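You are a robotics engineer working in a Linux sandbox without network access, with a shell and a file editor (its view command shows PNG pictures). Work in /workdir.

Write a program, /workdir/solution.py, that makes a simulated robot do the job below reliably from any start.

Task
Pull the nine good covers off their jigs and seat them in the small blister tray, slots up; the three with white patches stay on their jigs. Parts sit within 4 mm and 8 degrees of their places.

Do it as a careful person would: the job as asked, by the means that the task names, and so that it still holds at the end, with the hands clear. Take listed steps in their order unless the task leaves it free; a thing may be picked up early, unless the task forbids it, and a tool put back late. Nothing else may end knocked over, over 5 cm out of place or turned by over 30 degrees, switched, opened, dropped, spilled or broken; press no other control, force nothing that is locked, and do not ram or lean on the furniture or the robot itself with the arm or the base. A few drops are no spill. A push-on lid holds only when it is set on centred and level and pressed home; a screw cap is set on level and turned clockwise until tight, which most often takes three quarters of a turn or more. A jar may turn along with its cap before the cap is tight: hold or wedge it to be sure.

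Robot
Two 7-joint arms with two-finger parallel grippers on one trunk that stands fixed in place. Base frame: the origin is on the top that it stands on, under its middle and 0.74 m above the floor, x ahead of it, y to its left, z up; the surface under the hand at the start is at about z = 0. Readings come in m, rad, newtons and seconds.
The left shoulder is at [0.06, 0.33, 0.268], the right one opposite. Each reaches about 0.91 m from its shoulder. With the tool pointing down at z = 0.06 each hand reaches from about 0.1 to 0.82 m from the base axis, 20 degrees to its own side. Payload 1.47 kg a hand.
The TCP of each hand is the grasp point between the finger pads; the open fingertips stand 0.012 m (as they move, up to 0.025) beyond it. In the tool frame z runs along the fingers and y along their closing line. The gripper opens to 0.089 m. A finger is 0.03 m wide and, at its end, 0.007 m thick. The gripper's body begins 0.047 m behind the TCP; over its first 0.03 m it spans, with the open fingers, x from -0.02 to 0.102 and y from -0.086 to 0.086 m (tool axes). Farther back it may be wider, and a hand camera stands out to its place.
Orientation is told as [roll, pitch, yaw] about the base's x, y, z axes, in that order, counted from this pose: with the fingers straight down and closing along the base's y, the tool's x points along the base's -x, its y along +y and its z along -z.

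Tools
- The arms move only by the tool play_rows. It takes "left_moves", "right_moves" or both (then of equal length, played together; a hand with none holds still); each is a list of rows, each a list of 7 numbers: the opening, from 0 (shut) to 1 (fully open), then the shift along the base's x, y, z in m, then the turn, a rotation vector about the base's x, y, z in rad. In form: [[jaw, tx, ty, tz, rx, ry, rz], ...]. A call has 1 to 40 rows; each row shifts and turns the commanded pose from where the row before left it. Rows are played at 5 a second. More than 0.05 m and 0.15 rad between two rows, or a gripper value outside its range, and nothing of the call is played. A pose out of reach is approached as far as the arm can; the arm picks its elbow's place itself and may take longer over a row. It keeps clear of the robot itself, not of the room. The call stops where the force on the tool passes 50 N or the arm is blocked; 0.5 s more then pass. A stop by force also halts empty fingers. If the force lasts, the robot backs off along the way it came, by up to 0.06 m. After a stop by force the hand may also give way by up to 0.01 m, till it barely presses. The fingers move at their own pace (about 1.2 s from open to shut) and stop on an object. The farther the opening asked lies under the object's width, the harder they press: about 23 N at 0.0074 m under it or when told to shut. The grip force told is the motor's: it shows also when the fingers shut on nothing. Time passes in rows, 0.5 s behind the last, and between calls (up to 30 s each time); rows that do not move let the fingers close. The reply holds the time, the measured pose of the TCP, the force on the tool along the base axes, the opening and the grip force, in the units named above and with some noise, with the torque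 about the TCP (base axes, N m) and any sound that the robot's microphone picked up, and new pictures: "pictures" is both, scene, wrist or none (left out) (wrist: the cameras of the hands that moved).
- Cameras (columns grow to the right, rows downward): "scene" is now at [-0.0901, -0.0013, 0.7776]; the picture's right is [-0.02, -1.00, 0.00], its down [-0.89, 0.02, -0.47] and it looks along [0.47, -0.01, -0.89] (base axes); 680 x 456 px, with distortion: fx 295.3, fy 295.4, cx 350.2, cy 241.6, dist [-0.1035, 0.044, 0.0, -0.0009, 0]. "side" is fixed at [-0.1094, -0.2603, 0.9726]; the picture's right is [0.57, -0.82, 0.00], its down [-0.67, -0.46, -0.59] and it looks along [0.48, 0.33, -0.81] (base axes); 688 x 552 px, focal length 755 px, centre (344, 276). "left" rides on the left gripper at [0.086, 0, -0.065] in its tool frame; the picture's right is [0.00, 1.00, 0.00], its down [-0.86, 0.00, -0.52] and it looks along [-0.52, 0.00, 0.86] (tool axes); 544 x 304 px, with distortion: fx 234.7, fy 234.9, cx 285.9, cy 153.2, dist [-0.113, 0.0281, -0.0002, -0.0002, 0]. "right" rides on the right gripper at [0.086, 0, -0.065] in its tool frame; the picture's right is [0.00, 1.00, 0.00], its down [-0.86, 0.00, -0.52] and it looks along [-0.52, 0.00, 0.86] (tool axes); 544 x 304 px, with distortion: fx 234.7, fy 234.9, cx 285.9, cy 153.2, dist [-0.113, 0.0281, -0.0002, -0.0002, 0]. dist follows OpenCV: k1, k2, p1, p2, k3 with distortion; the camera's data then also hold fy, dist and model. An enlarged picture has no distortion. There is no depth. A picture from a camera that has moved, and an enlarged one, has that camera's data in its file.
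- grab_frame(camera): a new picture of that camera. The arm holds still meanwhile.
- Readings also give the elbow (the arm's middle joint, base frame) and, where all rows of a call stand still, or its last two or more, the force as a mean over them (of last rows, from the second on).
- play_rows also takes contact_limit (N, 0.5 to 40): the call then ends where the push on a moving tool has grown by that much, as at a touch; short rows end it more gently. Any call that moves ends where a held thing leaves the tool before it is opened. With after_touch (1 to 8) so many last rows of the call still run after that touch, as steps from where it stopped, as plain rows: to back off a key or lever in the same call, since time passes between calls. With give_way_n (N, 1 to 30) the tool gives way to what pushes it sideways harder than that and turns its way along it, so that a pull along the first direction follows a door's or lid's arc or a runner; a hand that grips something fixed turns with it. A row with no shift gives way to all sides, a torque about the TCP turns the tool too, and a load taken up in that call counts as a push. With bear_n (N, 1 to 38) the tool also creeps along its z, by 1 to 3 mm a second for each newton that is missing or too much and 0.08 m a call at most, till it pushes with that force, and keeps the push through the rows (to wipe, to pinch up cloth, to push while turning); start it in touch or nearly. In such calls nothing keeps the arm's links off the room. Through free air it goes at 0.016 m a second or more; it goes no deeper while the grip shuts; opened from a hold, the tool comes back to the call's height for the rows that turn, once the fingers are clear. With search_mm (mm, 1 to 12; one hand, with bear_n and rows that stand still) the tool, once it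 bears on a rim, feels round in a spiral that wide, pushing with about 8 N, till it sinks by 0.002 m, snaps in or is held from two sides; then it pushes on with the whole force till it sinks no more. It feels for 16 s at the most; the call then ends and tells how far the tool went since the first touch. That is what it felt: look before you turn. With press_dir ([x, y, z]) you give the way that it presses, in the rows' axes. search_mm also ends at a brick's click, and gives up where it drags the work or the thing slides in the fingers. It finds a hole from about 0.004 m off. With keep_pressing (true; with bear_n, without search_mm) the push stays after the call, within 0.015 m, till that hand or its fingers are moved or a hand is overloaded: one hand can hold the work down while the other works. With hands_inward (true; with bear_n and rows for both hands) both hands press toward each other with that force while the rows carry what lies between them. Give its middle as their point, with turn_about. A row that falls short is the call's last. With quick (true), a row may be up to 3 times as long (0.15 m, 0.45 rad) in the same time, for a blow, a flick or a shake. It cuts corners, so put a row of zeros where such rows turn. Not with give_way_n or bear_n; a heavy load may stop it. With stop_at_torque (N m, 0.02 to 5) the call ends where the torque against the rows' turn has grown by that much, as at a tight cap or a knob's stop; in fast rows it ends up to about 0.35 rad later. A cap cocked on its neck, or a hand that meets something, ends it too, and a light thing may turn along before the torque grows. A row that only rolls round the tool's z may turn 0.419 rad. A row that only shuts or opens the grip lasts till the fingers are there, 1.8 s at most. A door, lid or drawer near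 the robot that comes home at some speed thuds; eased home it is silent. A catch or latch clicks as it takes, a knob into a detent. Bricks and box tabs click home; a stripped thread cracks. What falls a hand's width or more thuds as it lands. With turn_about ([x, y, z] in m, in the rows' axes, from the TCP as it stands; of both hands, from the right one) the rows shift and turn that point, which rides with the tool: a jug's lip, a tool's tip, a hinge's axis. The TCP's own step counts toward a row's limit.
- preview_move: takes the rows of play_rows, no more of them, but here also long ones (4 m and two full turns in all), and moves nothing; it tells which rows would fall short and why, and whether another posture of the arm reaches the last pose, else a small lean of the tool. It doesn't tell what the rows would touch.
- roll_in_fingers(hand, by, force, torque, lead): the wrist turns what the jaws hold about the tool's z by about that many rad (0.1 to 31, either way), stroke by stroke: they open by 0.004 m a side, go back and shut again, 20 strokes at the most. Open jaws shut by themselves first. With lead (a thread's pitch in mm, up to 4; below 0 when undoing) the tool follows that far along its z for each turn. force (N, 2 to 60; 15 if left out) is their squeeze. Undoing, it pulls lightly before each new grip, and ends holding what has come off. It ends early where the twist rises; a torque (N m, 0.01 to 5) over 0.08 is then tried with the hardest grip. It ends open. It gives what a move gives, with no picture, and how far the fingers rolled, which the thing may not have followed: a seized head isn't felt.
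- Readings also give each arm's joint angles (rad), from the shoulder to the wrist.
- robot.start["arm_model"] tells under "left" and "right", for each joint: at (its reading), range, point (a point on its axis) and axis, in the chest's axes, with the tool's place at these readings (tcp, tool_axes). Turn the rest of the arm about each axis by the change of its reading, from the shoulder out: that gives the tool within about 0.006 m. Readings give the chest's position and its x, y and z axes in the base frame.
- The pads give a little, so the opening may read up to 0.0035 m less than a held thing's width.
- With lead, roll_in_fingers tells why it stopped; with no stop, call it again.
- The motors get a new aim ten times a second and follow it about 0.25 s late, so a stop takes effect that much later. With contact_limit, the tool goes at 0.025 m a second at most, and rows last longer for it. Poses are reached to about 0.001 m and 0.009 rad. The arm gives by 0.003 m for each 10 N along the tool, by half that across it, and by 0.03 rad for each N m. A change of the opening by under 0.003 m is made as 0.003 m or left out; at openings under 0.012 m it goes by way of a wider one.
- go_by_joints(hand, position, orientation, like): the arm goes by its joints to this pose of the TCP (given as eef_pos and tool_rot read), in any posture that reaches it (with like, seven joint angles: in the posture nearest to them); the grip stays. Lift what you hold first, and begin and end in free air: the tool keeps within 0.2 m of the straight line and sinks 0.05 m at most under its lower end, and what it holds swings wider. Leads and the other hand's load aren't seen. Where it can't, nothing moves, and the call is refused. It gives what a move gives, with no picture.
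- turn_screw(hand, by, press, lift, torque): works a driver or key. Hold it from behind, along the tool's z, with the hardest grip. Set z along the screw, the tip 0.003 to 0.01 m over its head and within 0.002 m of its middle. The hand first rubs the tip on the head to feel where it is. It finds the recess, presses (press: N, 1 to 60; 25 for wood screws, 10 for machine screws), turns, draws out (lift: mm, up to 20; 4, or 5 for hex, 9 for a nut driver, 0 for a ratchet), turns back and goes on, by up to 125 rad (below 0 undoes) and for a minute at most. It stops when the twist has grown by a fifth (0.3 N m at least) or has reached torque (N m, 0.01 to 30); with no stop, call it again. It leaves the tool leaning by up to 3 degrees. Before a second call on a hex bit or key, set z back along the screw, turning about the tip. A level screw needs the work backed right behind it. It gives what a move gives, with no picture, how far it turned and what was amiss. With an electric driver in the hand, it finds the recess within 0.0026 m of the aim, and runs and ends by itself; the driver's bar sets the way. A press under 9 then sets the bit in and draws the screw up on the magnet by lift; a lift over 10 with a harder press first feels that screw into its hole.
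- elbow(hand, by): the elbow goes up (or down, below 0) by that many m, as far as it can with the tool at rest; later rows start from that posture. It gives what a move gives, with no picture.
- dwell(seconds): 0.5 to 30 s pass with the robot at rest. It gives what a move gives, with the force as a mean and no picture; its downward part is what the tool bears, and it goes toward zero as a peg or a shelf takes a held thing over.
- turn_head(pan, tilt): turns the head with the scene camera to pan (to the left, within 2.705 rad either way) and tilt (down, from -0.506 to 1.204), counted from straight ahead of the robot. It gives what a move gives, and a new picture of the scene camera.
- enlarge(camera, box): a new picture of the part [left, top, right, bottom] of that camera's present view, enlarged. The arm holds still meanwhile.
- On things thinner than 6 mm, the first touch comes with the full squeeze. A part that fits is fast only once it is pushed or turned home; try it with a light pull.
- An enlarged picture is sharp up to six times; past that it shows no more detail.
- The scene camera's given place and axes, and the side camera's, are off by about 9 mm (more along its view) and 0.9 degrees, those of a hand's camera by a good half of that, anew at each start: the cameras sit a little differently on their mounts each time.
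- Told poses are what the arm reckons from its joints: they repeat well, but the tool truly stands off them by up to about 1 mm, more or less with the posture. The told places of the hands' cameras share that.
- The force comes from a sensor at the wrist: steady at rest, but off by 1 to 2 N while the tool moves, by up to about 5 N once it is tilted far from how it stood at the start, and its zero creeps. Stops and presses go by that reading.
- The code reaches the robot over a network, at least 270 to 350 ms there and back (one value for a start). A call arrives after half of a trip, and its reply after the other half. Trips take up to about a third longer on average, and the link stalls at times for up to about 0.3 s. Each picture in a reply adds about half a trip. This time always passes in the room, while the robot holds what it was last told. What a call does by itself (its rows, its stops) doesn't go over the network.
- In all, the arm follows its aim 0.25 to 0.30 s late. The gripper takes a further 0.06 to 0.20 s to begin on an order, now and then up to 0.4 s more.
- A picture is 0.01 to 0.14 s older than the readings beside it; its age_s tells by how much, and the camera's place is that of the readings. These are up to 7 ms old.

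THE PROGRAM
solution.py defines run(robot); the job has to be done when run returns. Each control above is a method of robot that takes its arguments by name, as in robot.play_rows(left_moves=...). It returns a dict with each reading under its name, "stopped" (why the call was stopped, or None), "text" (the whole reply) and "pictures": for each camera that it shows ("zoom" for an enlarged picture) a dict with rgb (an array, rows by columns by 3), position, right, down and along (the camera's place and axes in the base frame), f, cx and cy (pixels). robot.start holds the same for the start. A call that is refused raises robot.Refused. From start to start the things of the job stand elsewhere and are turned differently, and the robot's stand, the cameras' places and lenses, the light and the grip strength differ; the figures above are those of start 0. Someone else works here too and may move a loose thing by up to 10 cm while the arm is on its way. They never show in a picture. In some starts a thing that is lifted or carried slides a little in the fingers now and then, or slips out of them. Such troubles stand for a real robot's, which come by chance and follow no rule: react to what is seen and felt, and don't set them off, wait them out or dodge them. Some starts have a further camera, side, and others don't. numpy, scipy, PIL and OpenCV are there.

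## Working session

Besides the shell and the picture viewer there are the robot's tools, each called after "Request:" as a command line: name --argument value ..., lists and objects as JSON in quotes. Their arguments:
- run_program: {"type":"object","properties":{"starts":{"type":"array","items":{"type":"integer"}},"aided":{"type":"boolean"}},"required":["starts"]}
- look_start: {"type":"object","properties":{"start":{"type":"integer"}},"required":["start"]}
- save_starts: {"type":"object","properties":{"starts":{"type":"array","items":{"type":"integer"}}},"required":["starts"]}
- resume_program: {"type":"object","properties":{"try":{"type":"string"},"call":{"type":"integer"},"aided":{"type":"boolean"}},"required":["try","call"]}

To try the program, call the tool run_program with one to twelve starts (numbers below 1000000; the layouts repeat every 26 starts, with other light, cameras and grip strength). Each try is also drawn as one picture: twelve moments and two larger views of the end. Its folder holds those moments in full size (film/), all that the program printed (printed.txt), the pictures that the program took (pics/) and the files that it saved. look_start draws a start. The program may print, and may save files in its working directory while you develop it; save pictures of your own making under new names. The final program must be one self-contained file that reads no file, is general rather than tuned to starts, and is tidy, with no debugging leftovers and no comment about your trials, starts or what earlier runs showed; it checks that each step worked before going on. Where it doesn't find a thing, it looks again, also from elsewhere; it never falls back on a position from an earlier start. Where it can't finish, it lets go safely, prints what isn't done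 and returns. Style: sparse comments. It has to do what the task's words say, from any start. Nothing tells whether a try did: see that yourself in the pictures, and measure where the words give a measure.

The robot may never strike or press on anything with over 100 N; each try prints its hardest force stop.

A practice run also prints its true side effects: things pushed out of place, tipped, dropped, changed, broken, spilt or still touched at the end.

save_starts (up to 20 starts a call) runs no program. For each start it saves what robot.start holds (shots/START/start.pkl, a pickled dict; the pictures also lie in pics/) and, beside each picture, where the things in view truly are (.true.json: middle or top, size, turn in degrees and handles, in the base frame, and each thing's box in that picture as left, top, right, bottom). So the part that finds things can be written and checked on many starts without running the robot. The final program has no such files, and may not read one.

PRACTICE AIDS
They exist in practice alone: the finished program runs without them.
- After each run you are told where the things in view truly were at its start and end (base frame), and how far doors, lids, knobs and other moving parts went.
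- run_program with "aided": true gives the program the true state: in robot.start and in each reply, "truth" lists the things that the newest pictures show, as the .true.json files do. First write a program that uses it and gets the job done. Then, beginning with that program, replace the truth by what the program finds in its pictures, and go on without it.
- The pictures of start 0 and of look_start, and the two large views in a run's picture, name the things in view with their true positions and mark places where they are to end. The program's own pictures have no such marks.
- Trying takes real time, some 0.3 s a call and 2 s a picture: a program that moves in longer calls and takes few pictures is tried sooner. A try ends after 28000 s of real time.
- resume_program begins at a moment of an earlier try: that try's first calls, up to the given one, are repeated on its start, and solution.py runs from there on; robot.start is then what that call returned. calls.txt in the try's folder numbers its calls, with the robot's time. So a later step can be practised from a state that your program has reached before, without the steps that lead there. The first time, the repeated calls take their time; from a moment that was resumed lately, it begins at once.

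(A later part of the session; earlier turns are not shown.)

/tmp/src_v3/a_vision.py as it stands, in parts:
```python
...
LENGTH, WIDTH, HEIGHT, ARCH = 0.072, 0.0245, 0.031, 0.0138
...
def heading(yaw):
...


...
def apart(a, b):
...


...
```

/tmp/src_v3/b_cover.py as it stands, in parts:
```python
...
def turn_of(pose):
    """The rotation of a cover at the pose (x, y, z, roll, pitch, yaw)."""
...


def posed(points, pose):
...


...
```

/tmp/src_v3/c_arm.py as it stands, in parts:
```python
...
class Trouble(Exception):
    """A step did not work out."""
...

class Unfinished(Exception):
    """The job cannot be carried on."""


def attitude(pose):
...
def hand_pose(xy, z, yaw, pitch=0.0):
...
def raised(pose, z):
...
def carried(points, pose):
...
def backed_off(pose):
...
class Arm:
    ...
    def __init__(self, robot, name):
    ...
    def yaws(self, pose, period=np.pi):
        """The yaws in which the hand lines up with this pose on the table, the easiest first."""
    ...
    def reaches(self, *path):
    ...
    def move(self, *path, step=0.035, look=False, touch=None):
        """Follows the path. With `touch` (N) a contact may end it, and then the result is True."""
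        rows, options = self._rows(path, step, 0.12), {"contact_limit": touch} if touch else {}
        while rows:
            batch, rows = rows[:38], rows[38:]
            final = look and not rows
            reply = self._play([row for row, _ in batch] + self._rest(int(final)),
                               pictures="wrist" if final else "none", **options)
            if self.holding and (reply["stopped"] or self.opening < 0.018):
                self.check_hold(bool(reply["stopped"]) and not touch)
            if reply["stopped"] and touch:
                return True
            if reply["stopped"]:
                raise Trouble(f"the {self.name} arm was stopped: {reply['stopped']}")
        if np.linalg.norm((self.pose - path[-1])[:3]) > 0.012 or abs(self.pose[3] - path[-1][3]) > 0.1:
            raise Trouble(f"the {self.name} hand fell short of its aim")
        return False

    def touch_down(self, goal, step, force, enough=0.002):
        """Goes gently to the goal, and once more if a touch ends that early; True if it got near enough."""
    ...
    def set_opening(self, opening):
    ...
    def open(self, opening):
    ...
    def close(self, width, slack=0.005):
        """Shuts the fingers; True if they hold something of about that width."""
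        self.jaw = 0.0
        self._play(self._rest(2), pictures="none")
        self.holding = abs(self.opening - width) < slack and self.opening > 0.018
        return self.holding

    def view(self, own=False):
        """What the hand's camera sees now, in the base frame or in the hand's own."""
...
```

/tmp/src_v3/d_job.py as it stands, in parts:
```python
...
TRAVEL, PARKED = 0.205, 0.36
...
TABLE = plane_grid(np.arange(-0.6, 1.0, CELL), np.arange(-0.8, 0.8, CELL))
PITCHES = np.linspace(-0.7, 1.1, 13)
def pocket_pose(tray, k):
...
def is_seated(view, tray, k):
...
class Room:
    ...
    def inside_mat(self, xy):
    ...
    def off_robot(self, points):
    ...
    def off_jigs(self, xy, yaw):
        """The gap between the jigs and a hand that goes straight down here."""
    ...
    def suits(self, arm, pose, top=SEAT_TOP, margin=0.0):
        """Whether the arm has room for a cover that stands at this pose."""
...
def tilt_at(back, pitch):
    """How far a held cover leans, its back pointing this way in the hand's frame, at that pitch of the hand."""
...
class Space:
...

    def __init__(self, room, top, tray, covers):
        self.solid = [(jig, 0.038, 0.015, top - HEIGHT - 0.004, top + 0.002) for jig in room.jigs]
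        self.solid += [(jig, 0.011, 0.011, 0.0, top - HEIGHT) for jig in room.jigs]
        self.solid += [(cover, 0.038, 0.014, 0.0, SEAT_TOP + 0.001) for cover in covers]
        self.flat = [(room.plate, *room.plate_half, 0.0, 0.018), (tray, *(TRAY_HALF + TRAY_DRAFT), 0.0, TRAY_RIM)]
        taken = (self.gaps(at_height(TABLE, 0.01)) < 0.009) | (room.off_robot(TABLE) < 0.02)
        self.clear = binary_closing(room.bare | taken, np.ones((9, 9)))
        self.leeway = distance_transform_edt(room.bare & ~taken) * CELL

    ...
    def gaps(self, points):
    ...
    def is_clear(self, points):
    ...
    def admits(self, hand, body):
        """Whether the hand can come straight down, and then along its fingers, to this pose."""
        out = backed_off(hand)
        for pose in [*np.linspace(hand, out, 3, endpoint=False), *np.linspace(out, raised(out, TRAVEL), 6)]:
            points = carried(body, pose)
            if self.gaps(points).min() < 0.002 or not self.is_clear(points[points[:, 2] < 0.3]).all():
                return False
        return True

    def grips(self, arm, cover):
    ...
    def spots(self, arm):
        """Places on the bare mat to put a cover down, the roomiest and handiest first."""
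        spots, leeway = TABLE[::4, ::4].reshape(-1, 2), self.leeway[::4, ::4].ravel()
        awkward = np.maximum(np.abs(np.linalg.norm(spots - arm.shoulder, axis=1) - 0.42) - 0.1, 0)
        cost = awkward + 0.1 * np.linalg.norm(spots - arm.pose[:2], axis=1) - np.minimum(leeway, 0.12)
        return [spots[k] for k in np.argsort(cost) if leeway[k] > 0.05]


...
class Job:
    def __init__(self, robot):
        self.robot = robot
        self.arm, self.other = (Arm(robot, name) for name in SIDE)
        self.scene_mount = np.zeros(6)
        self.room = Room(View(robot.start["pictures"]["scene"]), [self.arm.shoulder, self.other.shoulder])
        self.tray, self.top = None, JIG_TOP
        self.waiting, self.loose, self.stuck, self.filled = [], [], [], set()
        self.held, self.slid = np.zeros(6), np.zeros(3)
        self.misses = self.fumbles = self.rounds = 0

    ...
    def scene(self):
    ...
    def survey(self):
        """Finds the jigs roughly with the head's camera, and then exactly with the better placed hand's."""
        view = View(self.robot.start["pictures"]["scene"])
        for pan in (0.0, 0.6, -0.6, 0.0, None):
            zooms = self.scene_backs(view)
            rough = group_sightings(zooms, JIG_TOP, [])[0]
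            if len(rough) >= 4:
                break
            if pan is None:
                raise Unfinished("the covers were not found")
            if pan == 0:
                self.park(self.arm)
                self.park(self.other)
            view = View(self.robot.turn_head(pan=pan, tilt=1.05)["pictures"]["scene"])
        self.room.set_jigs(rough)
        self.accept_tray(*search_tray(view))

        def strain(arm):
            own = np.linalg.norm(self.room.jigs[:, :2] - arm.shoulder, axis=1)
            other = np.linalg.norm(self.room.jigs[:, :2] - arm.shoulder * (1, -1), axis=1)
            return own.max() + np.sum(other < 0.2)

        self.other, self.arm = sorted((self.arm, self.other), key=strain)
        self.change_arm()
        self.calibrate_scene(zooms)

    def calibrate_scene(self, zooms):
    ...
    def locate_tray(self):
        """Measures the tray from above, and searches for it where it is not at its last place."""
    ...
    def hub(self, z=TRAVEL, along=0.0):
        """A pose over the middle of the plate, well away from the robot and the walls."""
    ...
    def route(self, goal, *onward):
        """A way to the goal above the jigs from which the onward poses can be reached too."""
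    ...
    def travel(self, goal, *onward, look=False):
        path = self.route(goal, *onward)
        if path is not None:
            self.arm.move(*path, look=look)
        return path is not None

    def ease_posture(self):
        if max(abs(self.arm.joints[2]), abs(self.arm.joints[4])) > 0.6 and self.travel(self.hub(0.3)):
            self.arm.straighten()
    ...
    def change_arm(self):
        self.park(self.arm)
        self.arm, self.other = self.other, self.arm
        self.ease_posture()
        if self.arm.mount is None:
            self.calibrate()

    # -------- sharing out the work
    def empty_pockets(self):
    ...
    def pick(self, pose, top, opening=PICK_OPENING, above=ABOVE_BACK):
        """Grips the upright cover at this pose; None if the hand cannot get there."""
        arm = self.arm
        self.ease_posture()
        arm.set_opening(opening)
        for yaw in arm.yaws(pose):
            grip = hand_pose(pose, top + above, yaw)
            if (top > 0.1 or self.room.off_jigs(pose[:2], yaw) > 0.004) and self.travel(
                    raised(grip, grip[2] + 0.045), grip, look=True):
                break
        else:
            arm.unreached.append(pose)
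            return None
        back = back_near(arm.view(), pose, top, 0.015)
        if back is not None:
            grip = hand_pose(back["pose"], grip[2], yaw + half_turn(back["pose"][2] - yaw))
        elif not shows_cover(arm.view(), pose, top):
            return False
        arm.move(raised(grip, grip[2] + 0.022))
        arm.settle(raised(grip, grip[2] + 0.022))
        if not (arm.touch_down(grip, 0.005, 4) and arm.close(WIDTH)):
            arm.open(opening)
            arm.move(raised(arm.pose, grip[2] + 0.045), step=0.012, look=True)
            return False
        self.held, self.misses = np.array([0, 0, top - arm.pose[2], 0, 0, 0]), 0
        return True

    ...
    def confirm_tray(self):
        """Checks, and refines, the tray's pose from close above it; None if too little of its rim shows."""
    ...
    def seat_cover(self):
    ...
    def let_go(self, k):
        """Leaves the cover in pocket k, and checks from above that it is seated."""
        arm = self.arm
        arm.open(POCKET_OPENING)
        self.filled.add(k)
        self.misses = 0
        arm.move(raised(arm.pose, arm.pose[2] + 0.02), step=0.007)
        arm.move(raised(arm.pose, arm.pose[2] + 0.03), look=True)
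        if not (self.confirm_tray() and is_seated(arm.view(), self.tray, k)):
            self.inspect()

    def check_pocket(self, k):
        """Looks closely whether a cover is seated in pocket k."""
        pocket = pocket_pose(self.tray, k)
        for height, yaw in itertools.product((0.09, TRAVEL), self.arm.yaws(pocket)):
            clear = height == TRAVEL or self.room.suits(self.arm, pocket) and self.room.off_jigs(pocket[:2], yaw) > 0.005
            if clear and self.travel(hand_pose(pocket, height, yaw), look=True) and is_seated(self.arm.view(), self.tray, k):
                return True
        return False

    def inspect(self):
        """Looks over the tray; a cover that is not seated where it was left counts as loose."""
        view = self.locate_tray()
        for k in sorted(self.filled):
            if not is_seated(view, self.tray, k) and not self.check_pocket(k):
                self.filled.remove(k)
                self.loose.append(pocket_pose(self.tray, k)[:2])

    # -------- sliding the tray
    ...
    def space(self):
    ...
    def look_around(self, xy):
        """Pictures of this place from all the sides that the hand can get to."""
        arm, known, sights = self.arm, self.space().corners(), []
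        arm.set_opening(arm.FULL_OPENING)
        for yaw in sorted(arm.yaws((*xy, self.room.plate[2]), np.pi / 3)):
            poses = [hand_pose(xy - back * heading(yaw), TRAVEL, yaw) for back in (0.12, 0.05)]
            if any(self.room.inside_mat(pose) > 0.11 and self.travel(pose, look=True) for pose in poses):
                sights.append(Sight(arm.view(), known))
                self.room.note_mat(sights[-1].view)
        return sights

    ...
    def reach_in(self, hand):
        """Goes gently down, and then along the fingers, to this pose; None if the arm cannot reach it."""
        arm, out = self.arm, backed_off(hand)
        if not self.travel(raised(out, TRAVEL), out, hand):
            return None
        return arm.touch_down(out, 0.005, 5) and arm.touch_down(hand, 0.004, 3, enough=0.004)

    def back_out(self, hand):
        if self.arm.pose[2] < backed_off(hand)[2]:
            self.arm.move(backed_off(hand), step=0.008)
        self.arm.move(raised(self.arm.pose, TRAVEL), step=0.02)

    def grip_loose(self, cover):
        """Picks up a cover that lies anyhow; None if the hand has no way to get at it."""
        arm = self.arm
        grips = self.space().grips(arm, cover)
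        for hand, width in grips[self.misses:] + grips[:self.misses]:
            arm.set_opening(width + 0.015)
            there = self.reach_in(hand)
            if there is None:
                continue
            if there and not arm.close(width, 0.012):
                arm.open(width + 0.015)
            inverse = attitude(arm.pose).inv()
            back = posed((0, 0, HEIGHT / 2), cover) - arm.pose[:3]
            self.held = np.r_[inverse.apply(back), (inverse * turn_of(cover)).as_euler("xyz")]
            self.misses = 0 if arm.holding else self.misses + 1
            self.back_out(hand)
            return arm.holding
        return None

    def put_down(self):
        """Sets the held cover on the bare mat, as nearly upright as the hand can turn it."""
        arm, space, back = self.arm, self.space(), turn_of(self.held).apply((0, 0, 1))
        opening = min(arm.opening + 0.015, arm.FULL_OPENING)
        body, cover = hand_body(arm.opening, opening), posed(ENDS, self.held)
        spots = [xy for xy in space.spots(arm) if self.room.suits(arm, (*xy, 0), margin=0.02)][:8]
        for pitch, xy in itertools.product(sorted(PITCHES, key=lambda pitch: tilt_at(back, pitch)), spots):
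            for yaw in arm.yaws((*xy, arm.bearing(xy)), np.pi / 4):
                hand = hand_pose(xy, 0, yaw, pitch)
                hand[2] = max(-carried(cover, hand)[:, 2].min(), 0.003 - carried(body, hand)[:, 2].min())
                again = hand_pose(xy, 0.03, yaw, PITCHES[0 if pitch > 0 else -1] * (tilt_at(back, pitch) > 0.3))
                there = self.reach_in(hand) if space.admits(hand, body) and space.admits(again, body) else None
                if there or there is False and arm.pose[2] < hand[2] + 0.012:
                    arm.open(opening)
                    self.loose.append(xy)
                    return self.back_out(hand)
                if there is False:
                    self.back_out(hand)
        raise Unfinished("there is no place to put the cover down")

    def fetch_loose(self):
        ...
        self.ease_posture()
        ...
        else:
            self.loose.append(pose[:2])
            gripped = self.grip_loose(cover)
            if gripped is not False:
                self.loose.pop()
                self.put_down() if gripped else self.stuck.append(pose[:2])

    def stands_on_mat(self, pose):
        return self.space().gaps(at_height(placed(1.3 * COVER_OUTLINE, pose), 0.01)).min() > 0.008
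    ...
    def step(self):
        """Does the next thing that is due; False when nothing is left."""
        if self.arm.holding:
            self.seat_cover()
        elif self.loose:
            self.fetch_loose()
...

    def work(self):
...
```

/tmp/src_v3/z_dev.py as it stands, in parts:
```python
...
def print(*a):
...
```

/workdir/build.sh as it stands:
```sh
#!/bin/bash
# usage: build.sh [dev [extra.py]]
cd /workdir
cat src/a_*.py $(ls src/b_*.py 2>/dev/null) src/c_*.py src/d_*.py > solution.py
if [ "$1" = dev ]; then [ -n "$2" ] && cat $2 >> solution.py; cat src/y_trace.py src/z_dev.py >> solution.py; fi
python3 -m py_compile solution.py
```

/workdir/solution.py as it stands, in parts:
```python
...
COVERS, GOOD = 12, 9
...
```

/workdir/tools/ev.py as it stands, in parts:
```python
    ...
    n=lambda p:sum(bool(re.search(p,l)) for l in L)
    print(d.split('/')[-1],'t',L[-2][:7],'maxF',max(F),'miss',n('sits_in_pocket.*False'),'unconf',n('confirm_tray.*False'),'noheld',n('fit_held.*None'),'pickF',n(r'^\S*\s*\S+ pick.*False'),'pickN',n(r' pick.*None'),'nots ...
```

View /tmp/hull.png

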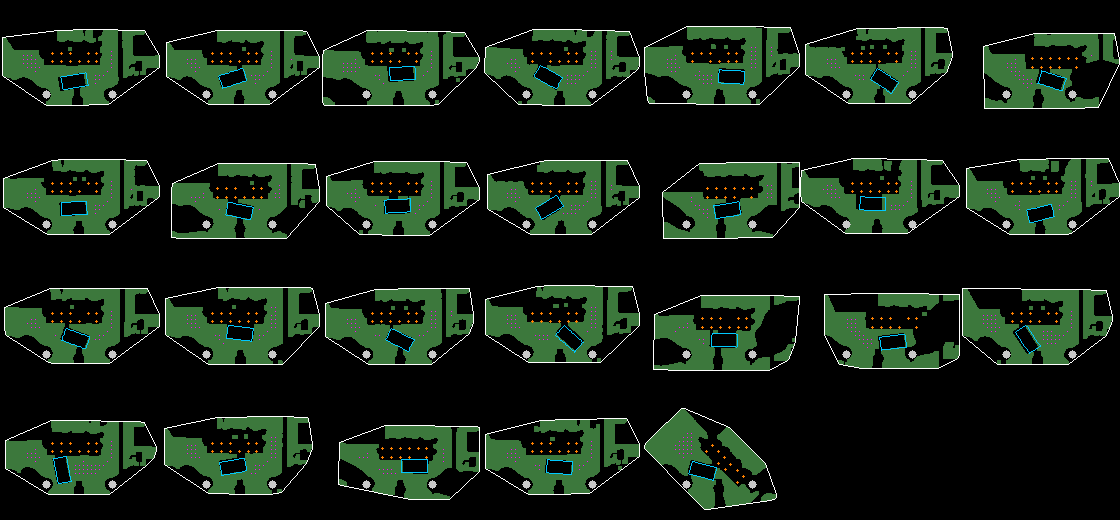

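```bash
cd /workdir && python3 - <<'EOF'
import re
p='src/c_arm.py'; s=open(p).read()
def rep(a,b):
    global s
    assert s.count(a)==1,(s.count(a),a)
    s=s.replace(a,b)
rep('''class Unfinished(Exception):''','''class FellShort(Trouble):
    """The arm's own build kept it from a pose."""


class Unfinished(Exception):''')
rep('''            if reply["stopped"]:
                raise Trouble(f"the {self.name} arm was stopped: {reply['stopped']}")
''','''            if reply["stopped"]:
                trouble = FellShort if "robot's body" in reply["stopped"] else Trouble
                raise trouble(f"the {self.name} arm was {reply['stopped']}")
''')
rep('''raise Trouble(f"the {self.name} hand fell short of its aim")''','''raise FellShort(f"the {self.name} hand fell short of its aim")''')
rep('''self.holding = abs(self.opening - width) < slack and self.opening > 0.018''','''self.holding = max(width - slack, 0.018) < self.opening < width + 0.005''')
open(p,'w').write(s)

p='src/d_job.py'; s=open(p).read()
rep('''    def __init__(self, room, top, tray, covers):
''','''    def __init__(self, room, top, tray, covers):
        self.room = room
''')
rep('''            if self.gaps(points).min() < 0.002 or not self.is_clear(points[points[:, 2] < 0.3]).all():
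                return False
        return True
''','''            if self.gaps(points).min() < 0.002 or not self.is_clear(points[points[:, 2] < 0.3]).all():
                return False
        return self.room.inside_mat(carried((0, 0, 0.3), hand)) > 0.14
''')
rep('''        spots, leeway = TABLE[::4, ::4].reshape(-1, 2), self.leeway[::4, ::4].ravel()
        awkward = np.maximum(np.abs(np.linalg.norm(spots - arm.shoulder, axis=1) - 0.42) - 0.1, 0)
        cost = awkward + 0.1 * np.linalg.norm(spots - arm.pose[:2], axis=1) - np.minimum(leeway, 0.12)
        return [spots[k] for k in np.argsort(cost) if leeway[k] > 0.05]
''','''        options = []
        for xy, leeway in zip(TABLE[::4, ::4].reshape(-1, 2), self.leeway[::4, ::4].ravel()):
            if leeway > 0.05 and self.room.inside_mat(xy) > 0.15 and self.room.suits(arm, (*xy, 0), margin=0.02):
                awkward = max(abs(apart(xy, arm.shoulder) - 0.42) - 0.1, 0) + 0.3 * apart(xy, self.room.plate)
                options.append((awkward - min(leeway, 0.12) - min(self.room.inside_mat(xy), 0.25), xy))
        return [xy for _, xy in sorted(options, key=lambda option: option[0])]
''')
rep('''        self.held, self.slid = np.zeros(6), np.zeros(3)
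''','''        self.held, self.askew, self.slid = np.zeros(6), False, np.zeros(3)
''')
rep('''        path = self.route(goal, *onward)
        if path is not None:
            self.arm.move(*path, look=look)
        return path is not None
''','''        path = self.route(goal, *onward)
        if path is not None:
            with contextlib.suppress(FellShort):
                self.arm.move(*path, look=look)
                return True
        return False
''')
rep('''        self.held, self.misses = np.array([0, 0, top - arm.pose[2], 0, 0, 0]), 0
''','''        self.held, self.askew, self.misses = np.array([0, 0, top - arm.pose[2], 0, 0, 0]), False, 0
''')
rep('''        self.filled.add(k)
        self.misses = 0
''','''        self.filled.add(k)
        self.misses = 0
''')
rep('''        if not (self.confirm_tray() and is_seated(arm.view(), self.tray, k)):
            self.inspect()
''','''        if not (self.confirm_tray() and is_seated(arm.view(), self.tray, k)):
            self.inspect()
        if k in self.filled:
            self.fumbles = 0
''')
rep('''        pocket = pocket_pose(self.tray, k)
        for height, yaw in itertools.product((0.09, TRAVEL), self.arm.yaws(pocket)):
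            clear = height == TRAVEL or self.room.suits(self.arm, pocket) and self.room.off_jigs(pocket[:2], yaw) > 0.005
            if clear and self.travel(hand_pose(pocket, height, yaw), look=True) and is_seated(self.arm.view(), self.tray, k):
                return True
        return False
''','''        arm, pocket = self.arm, pocket_pose(self.tray, k)
        for yaw in arm.yaws(pocket):
            if not self.travel(hand_pose(pocket, TRAVEL, yaw), look=True):
                continue
            close = hand_pose(pocket, 0.09, yaw)
            if (not is_seated(arm.view(), self.tray, k) and self.room.suits(arm, pocket)
                    and self.room.off_jigs(pocket[:2], yaw) > 0.005 and arm.reaches(close)):
                arm.touch_down(close, 0.005, 5)
            if is_seated(arm.view(), self.tray, k):
                return True
        return False
''')
rep('''        for k in sorted(self.filled):
            if not is_seated(view, self.tray, k) and not self.check_pocket(k):
                self.filled.remove(k)
                self.loose.append(pocket_pose(self.tray, k)[:2])
''','''        hiding = self.loose + self.stuck
        for k in sorted(self.filled):
            pocket = pocket_pose(self.tray, k)
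            if all(apart(pocket, xy) > 0.07 for xy in hiding) and not (is_seated(view, self.tray, k) or self.check_pocket(k)):
                self.filled.remove(k)
                self.loose.append(pocket[:2])
''')
rep('''        arm.set_opening(arm.FULL_OPENING)
        for yaw in sorted(arm.yaws((*xy, self.room.plate[2]), np.pi / 3)):
            poses = [hand_pose(xy - back * heading(yaw), TRAVEL, yaw) for back in (0.12, 0.05)]
            if any(self.room.inside_mat(pose) > 0.11 and self.travel(pose, look=True) for pose in poses):
''','''        arm.set_opening(arm.FULL_OPENING)
        for yaw in sorted(arm.yaws((*xy, self.room.plate[2]), np.pi / 3)):
            self.ease_posture()
            poses = [hand_pose(xy - back * heading(yaw), TRAVEL, yaw) for back in (0.12, 0.05, 0.0)]
            poses = [pose for pose in poses if self.room.inside_mat(pose) > 0.14 and self.room.off_robot(pose[:2]) > 0.09]
            if any(self.travel(pose, look=True) for pose in poses):
''')
rep('''        arm, out = self.arm, backed_off(hand)
        if not self.travel(raised(out, TRAVEL), out, hand):
            return None
        return arm.touch_down(out, 0.005, 5) and arm.touch_down(hand, 0.004, 3, enough=0.004)

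    def back_out(self, hand):
        if self.arm.pose[2] < backed_off(hand)[2]:
            self.arm.move(backed_off(hand), step=0.008)
        self.arm.move(raised(self.arm.pose, TRAVEL), step=0.02)
''','''        arm, out = self.arm, backed_off(hand)
        self.ease_posture()
        if self.travel(raised(out, TRAVEL), out, hand):
            with contextlib.suppress(FellShort):
                return arm.touch_down(out, 0.005, 5) and arm.touch_down(hand, 0.004, 3, enough=0.004)
            self.back_out(hand)
        return None

    def back_out(self, hand):
        with contextlib.suppress(FellShort):
            if self.arm.pose[2] < backed_off(hand)[2]:
                self.arm.move(backed_off(hand), step=0.008)
            self.arm.move(raised(self.arm.pose, TRAVEL), step=0.02)
''')
rep('''            if there and not arm.close(width, 0.012):
                arm.open(width + 0.015)
            inverse = attitude(arm.pose).inv()
            back = posed((0, 0, HEIGHT / 2), cover) - arm.pose[:3]
            self.held = np.r_[inverse.apply(back), (inverse * turn_of(cover)).as_euler("xyz")]
            self.misses = 0 if arm.holding else self.misses + 1
            self.back_out(hand)
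            return arm.holding
        return None
''','''            if there and arm.close(width, 0.010):
                inverse, back = attitude(arm.pose).inv(), posed((0, 0, HEIGHT / 2), cover) - arm.pose[:3]
                self.held = np.r_[inverse.apply(back), (inverse * turn_of(cover)).as_euler("xyz")]
                self.askew, self.misses = True, 0
            else:
                arm.open(width + 0.015)
                self.loose.append(cover[:2])
                self.misses += 1
            return self.back_out(hand)
        self.stuck.append(cover[:2])
''')
rep('''"""Picks up a cover that lies anyhow; None if the hand has no way to get at it."""''','''"""Tries to pick up a cover that lies anyhow."""''')
rep('''        spots = [xy for xy in space.spots(arm) if self.room.suits(arm, (*xy, 0), margin=0.02)][:8]
        for pitch, xy in itertools.product(sorted(PITCHES, key=lambda pitch: tilt_at(back, pitch)), spots):
''','''        for pitch, xy in itertools.product(sorted(PITCHES, key=lambda pitch: tilt_at(back, pitch)), space.spots(arm)):
''')
rep('''        self.ease_posture()
        self.inspect()
        self.fumbles += 1
''','''        self.ease_posture()
        self.locate_tray()
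        self.fumbles += 1
''')
rep('''        else:
            self.loose.append(pose[:2])
            gripped = self.grip_loose(cover)
            if gripped is not False:
                self.loose.pop()
                self.put_down() if gripped else self.stuck.append(pose[:2])
''','''        else:
            self.grip_loose(cover)
''')
rep('''        if self.arm.holding:
            self.seat_cover()
''','''        if self.arm.holding and self.askew:
            self.put_down()
        elif self.arm.holding:
            self.seat_cover()
''')
open(p,'w').write(s)
EOF
sed -n '/def fetch_loose/,$p' src/d_job.py
```

```text
    def fetch_loose(self):
        """One step toward having a loose cover stand on the mat, where it can be picked like the others."""
        self.ease_posture()
        self.locate_tray()
        self.fumbles += 1
        cover = self.find_loose(self.loose[-1])
        hint = self.loose.pop()
        if cover is None or self.fumbles > 9:
            self.stuck.append(hint if cover is None else cover[:2])
            self.fumbles = 0
            return
        (x, y, _), _, (_, _, upright) = turn_of(cover).as_matrix().T
        pose = np.r_[cover[:2], np.arctan2(y, x)]
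        pockets = [k for k in self.empty_pockets() if apart(pose, pocket_pose(self.tray, k)) < 0.008]
        if upright > 0.85 and pockets and self.check_pocket(pockets[0]):
            self.filled.add(pockets[0])
        elif upright > 0.85 and self.room.suits(self.arm, pose) and self.stands_on_mat(pose):
            self.waiting.append(dict(pose=pose, top=HEIGHT, tries=0))
        else:
            self.grip_loose(cover)

    def stands_on_mat(self, pose):
        return self.space().gaps(at_height(placed(1.3 * COVER_OUTLINE, pose), 0.01)).min() > 0.008

    # -------- all of it

    def step(self):
        """Does the next thing that is due; False when nothing is left."""
        if self.arm.holding and self.askew:
            self.put_down()
        elif self.arm.holding:
            self.seat_cover()
        elif self.loose:
            self.fetch_loose()
        elif self.waiting:
            self.next_cover()
        elif self.stuck and self.rounds < 2:
            self.loose, self.stuck, self.rounds = self.stuck, [], self.rounds + 1
            if self.rounds == 2 and apart(self.loose[-1], self.other.shoulder) < FARTHEST:
                self.change_arm()
        elif not self.put_tray_back():
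            self.inspect()
            return bool(self.loose)
        return True

    def work(self):
        self.survey()
        self.locate_tray()
        for _ in range(70):
            try:
                if not self.step():
                    return
            except Dropped as trouble:
                print(trouble)
                self.loose.append(self.arm.pose[:2])
            except Trouble as trouble:
                print(trouble)

    def finish(self):
        if self.arm.holding:
            self.put_down()
        if len(self.room.jigs):
            self.travel(self.hub(0.3))


def run(robot):
    job = Job(robot)
    try:
        job.work()
    except (Trouble, Unfinished, robot.Refused) as trouble:
        print("Stopped:", trouble)
    job.finish()
    print(f"{len(job.filled)} of {GOOD} covers are seated")
```

```bash
cd /workdir && python3 - <<'EOF'
p='src/d_job.py'; s=open(p).read()
def rep(a,b):
    global s
    assert s.count(a)==1,(s.count(a),a)
    s=s.replace(a,b)
rep('''                self.askew, self.misses = True, 0
            else:
                arm.open(width + 0.015)
                self.loose.append(cover[:2])
                self.misses += 1
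            return self.back_out(hand)
        self.stuck.append(cover[:2])
''','''                self.askew, self.misses = True, 0
                self.loose.pop()
            else:
                arm.open(width + 0.015)
                self.misses += 1
            return self.back_out(hand)
        self.leave_loose()

    def leave_loose(self):
        self.stuck.append(self.loose.pop())
        self.fumbles = 0
''')
rep('''        hint = self.loose.pop()
        if cover is None or self.fumbles > 9:
            self.stuck.append(hint if cover is None else cover[:2])
            self.fumbles = 0
            return
        (x, y, _), _, (_, _, upright) = turn_of(cover).as_matrix().T
        pose = np.r_[cover[:2], np.arctan2(y, x)]
        pockets = [k for k in self.empty_pockets() if apart(pose, pocket_pose(self.tray, k)) < 0.008]
        if upright > 0.85 and pockets and self.check_pocket(pockets[0]):
            self.filled.add(pockets[0])
        elif upright > 0.85 and self.room.suits(self.arm, pose) and self.stands_on_mat(pose):
            self.waiting.append(dict(pose=pose, top=HEIGHT, tries=0))
        else:
''','''        if cover is None:
            return self.leave_loose()
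        (x, y, _), _, (_, _, upright) = turn_of(cover).as_matrix().T
        pose, self.loose[-1] = np.r_[cover[:2], np.arctan2(y, x)], cover[:2]
        pockets = [k for k in self.empty_pockets() if apart(pose, pocket_pose(self.tray, k)) < 0.008]
        if upright > 0.85 and pockets and self.check_pocket(pockets[0]):
            self.filled.add(pockets[0])
            self.loose.pop()
        elif self.fumbles > 9:
            self.leave_loose()
        elif upright > 0.85 and self.room.suits(self.arm, pose) and self.stands_on_mat(pose):
            self.waiting.append(dict(pose=pose, top=HEIGHT, tries=0))
            self.loose.pop()
        else:
''')
i=s.index('    def work(self):')
s=s[:i]+'''    def work(self):
        self.survey()
        troubles = 0
        for _ in range(90):
            try:
                if not self.step():
                    return
            except Dropped as trouble:
                print(trouble)
                self.loose.append(self.arm.pose[:2])
            except Trouble as trouble:
                print(trouble)
                troubles += 1
                if troubles > 6:
                    break
        raise Unfinished("too many steps went wrong")

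    def finish(self):
        """Lets go of what is still held, and takes the hand clear."""
        arm = self.arm
        with contextlib.suppress(Trouble, Unfinished):
            if arm.holding:
                self.put_down()
        if arm.holding:
            arm.touch_down(raised(arm.pose, 0.03), 0.005, 3)
            arm.open(arm.opening + 0.01)
        if arm.pose[2] < TRAVEL:
            arm.move(raised(arm.pose, TRAVEL), step=0.02)
        if len(self.room.jigs):
            self.travel(self.hub(0.3))

    def report(self):
        missing, on_jigs = GOOD - len(self.filled), sum(cover["top"] > 0.1 for cover in self.waiting)
        if missing:
            print(f"Not done: {missing} of the {GOOD} good covers are not in the tray, {on_jigs} of them still on jigs")
        else:
            print(f"Done: all {GOOD} good covers are seated in the tray")


def run(robot):
    job = Job(robot)
    for stage in (job.work, job.finish):
        try:
            stage()
        except (Trouble, Unfinished, robot.Refused) as trouble:
            print("Stopped:", trouble)
    job.report()
'''
rep('''        self.change_arm()
        self.calibrate_scene(zooms)
''','''        self.change_arm()
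        self.calibrate_scene(zooms)
        self.locate_tray()
''')
rep('''        """Finds the jigs roughly with the head's camera, and then exactly with the better placed hand's."""''','''        """Finds jigs and tray roughly with the head's camera, and then exactly with the better placed hand's."""''')
open(p,'w').write(s)
EOF
sed -i "s/'9 of 9' not in l/'Done: all' not in l/" tools/ev.py
./build.sh && python3 -m pyflakes solution.py; python3 tools/t_plan.py 2>&1 | tail -12 | cut -c1-220; cat tools/summ.py | head -30
```

```text
9 L 4 slide4[-0.02  0.    0.  ](0.0s) 0 1 2 3 5 6 7 8 22
10 L 4 slide4[-0.03 -0.06  0.  ](0.0s) 0 1 2 3 5 6 7 8 back4[0. 0. 0.] 30
11 R 4 slide4[-0.03  0.05  0.  ](0.0s) 0 1 2 3 5 6 7 8 back4[0. 0. 0.] 20
12 L 4 slide4[-0.04 -0.02  0.  ](0.0s) 0 1 2 3 5 6 7 8 back4[0. 0. 0.] 35
15 L 4 slide4[-0.04  0.    0.  ](0.0s) 0 1 2 3 5 6 7 8 back4[0. 0. 0.] 26
18 R 4 slide4[-0.03  0.02  0.  ](0.0s) 0 1 2 3 5 6 7 8 back4[0. 0. 0.] 4
19 R 4 slide4[0.  0.1 0. ](0.1s) 0 1 2 3 5 6 7 8 back4[0. 0. 0.] 17
20 L 4 slide4[-0.01 -0.03  0.  ](0.0s) 0 1 2 3 5 6 7 8 back4[0. 0. 0.] 45
21 L 7 slide7[ 0.    -0.09   0.209](0.1s) 0 1 2 3 4 5 6 8 back7[0. 0. 0.] 43
22 L 4 slide4[-0.01 -0.02  0.  ](0.0s) 0 1 2 3 5 6 7 8 26
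23 R 4 slide4[-0.06  0.12  0.  ](0.1s) 0 1 2 3 5 6 7 8 back4[0. 0. 0.] 16
25 R 4 slide4[ 0.01  -0.01  -0.419](0.1s) 0 1 2 3 5 6 7 8 back4[0. 0. 0.] 0
import json,pickle,glob,numpy as np
for s in range(26):
    T={}
    for f in glob.glob(f'shots/{s}/pics/*.true.json'):
        for t in json.load(open(f))['things']:
            T[(t['name'],tuple(t['centre']))]=t
    d=pickle.load(open(f'shots/{s}/start.pkl','rb'))
    tr=[t for t in T.values() if 'tray' in t['name']]
    cv=[t for t in T.values() if 'cover' in t['name']]
    ot=[t['name'] for t in T.values() if 'cover' not in t['name'] and 'jig' not in t['name'] and 'tray' not in t['name']]
    P=np.array([t['centre'] for t in cv])
    print(s,[(t['centre'],t['size'],t['yaw']) for t in tr],len(cv),sum('patchy' in t['name'] for t in cv),P.min(0),P.max(0),cv[0]['size'],sorted(int(t['yaw']) for t in cv),ot,list(d['pictures']),d['left_eef_pos'],d['right_eef_pos'])
python3.13: No module named pyflakes
```

```bash
cd /workdir && python3 -c "
import cv2,numpy as np,glob
ims=[cv2.imread(glob.glob(f'shots/{s}/pics/*scene.png')[0]) for s in (25,18)]
cv2.imwrite('/tmp/m.png',np.hstack([cv2.resize(i,(600,402)) for i in ims]))"
```

```text
(no output)
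```

View /tmp/m.png

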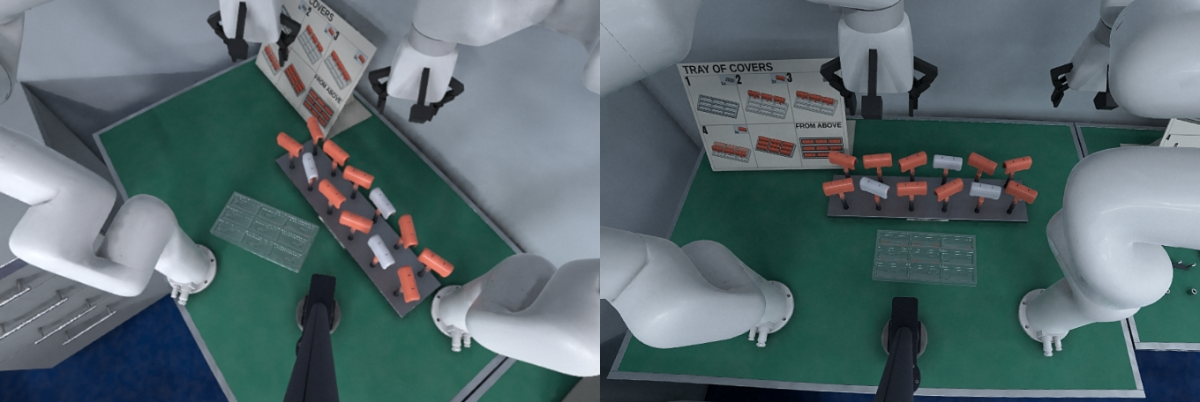

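```bash
cd /workdir && python3 - <<'EOF'
p='src/d_job.py'; s=open(p).read()
a='''        self.ease_posture()
        self.locate_tray()
        self.fumbles += 1
'''
assert s.count(a)==1
s=s.replace(a,'''        if not self.space().spots(self.arm) and self.space().spots(self.other):
            self.change_arm()
'''+a)
open(p,'w').write(s)
EOF
./build.sh dev
```

```text
(no output)
```

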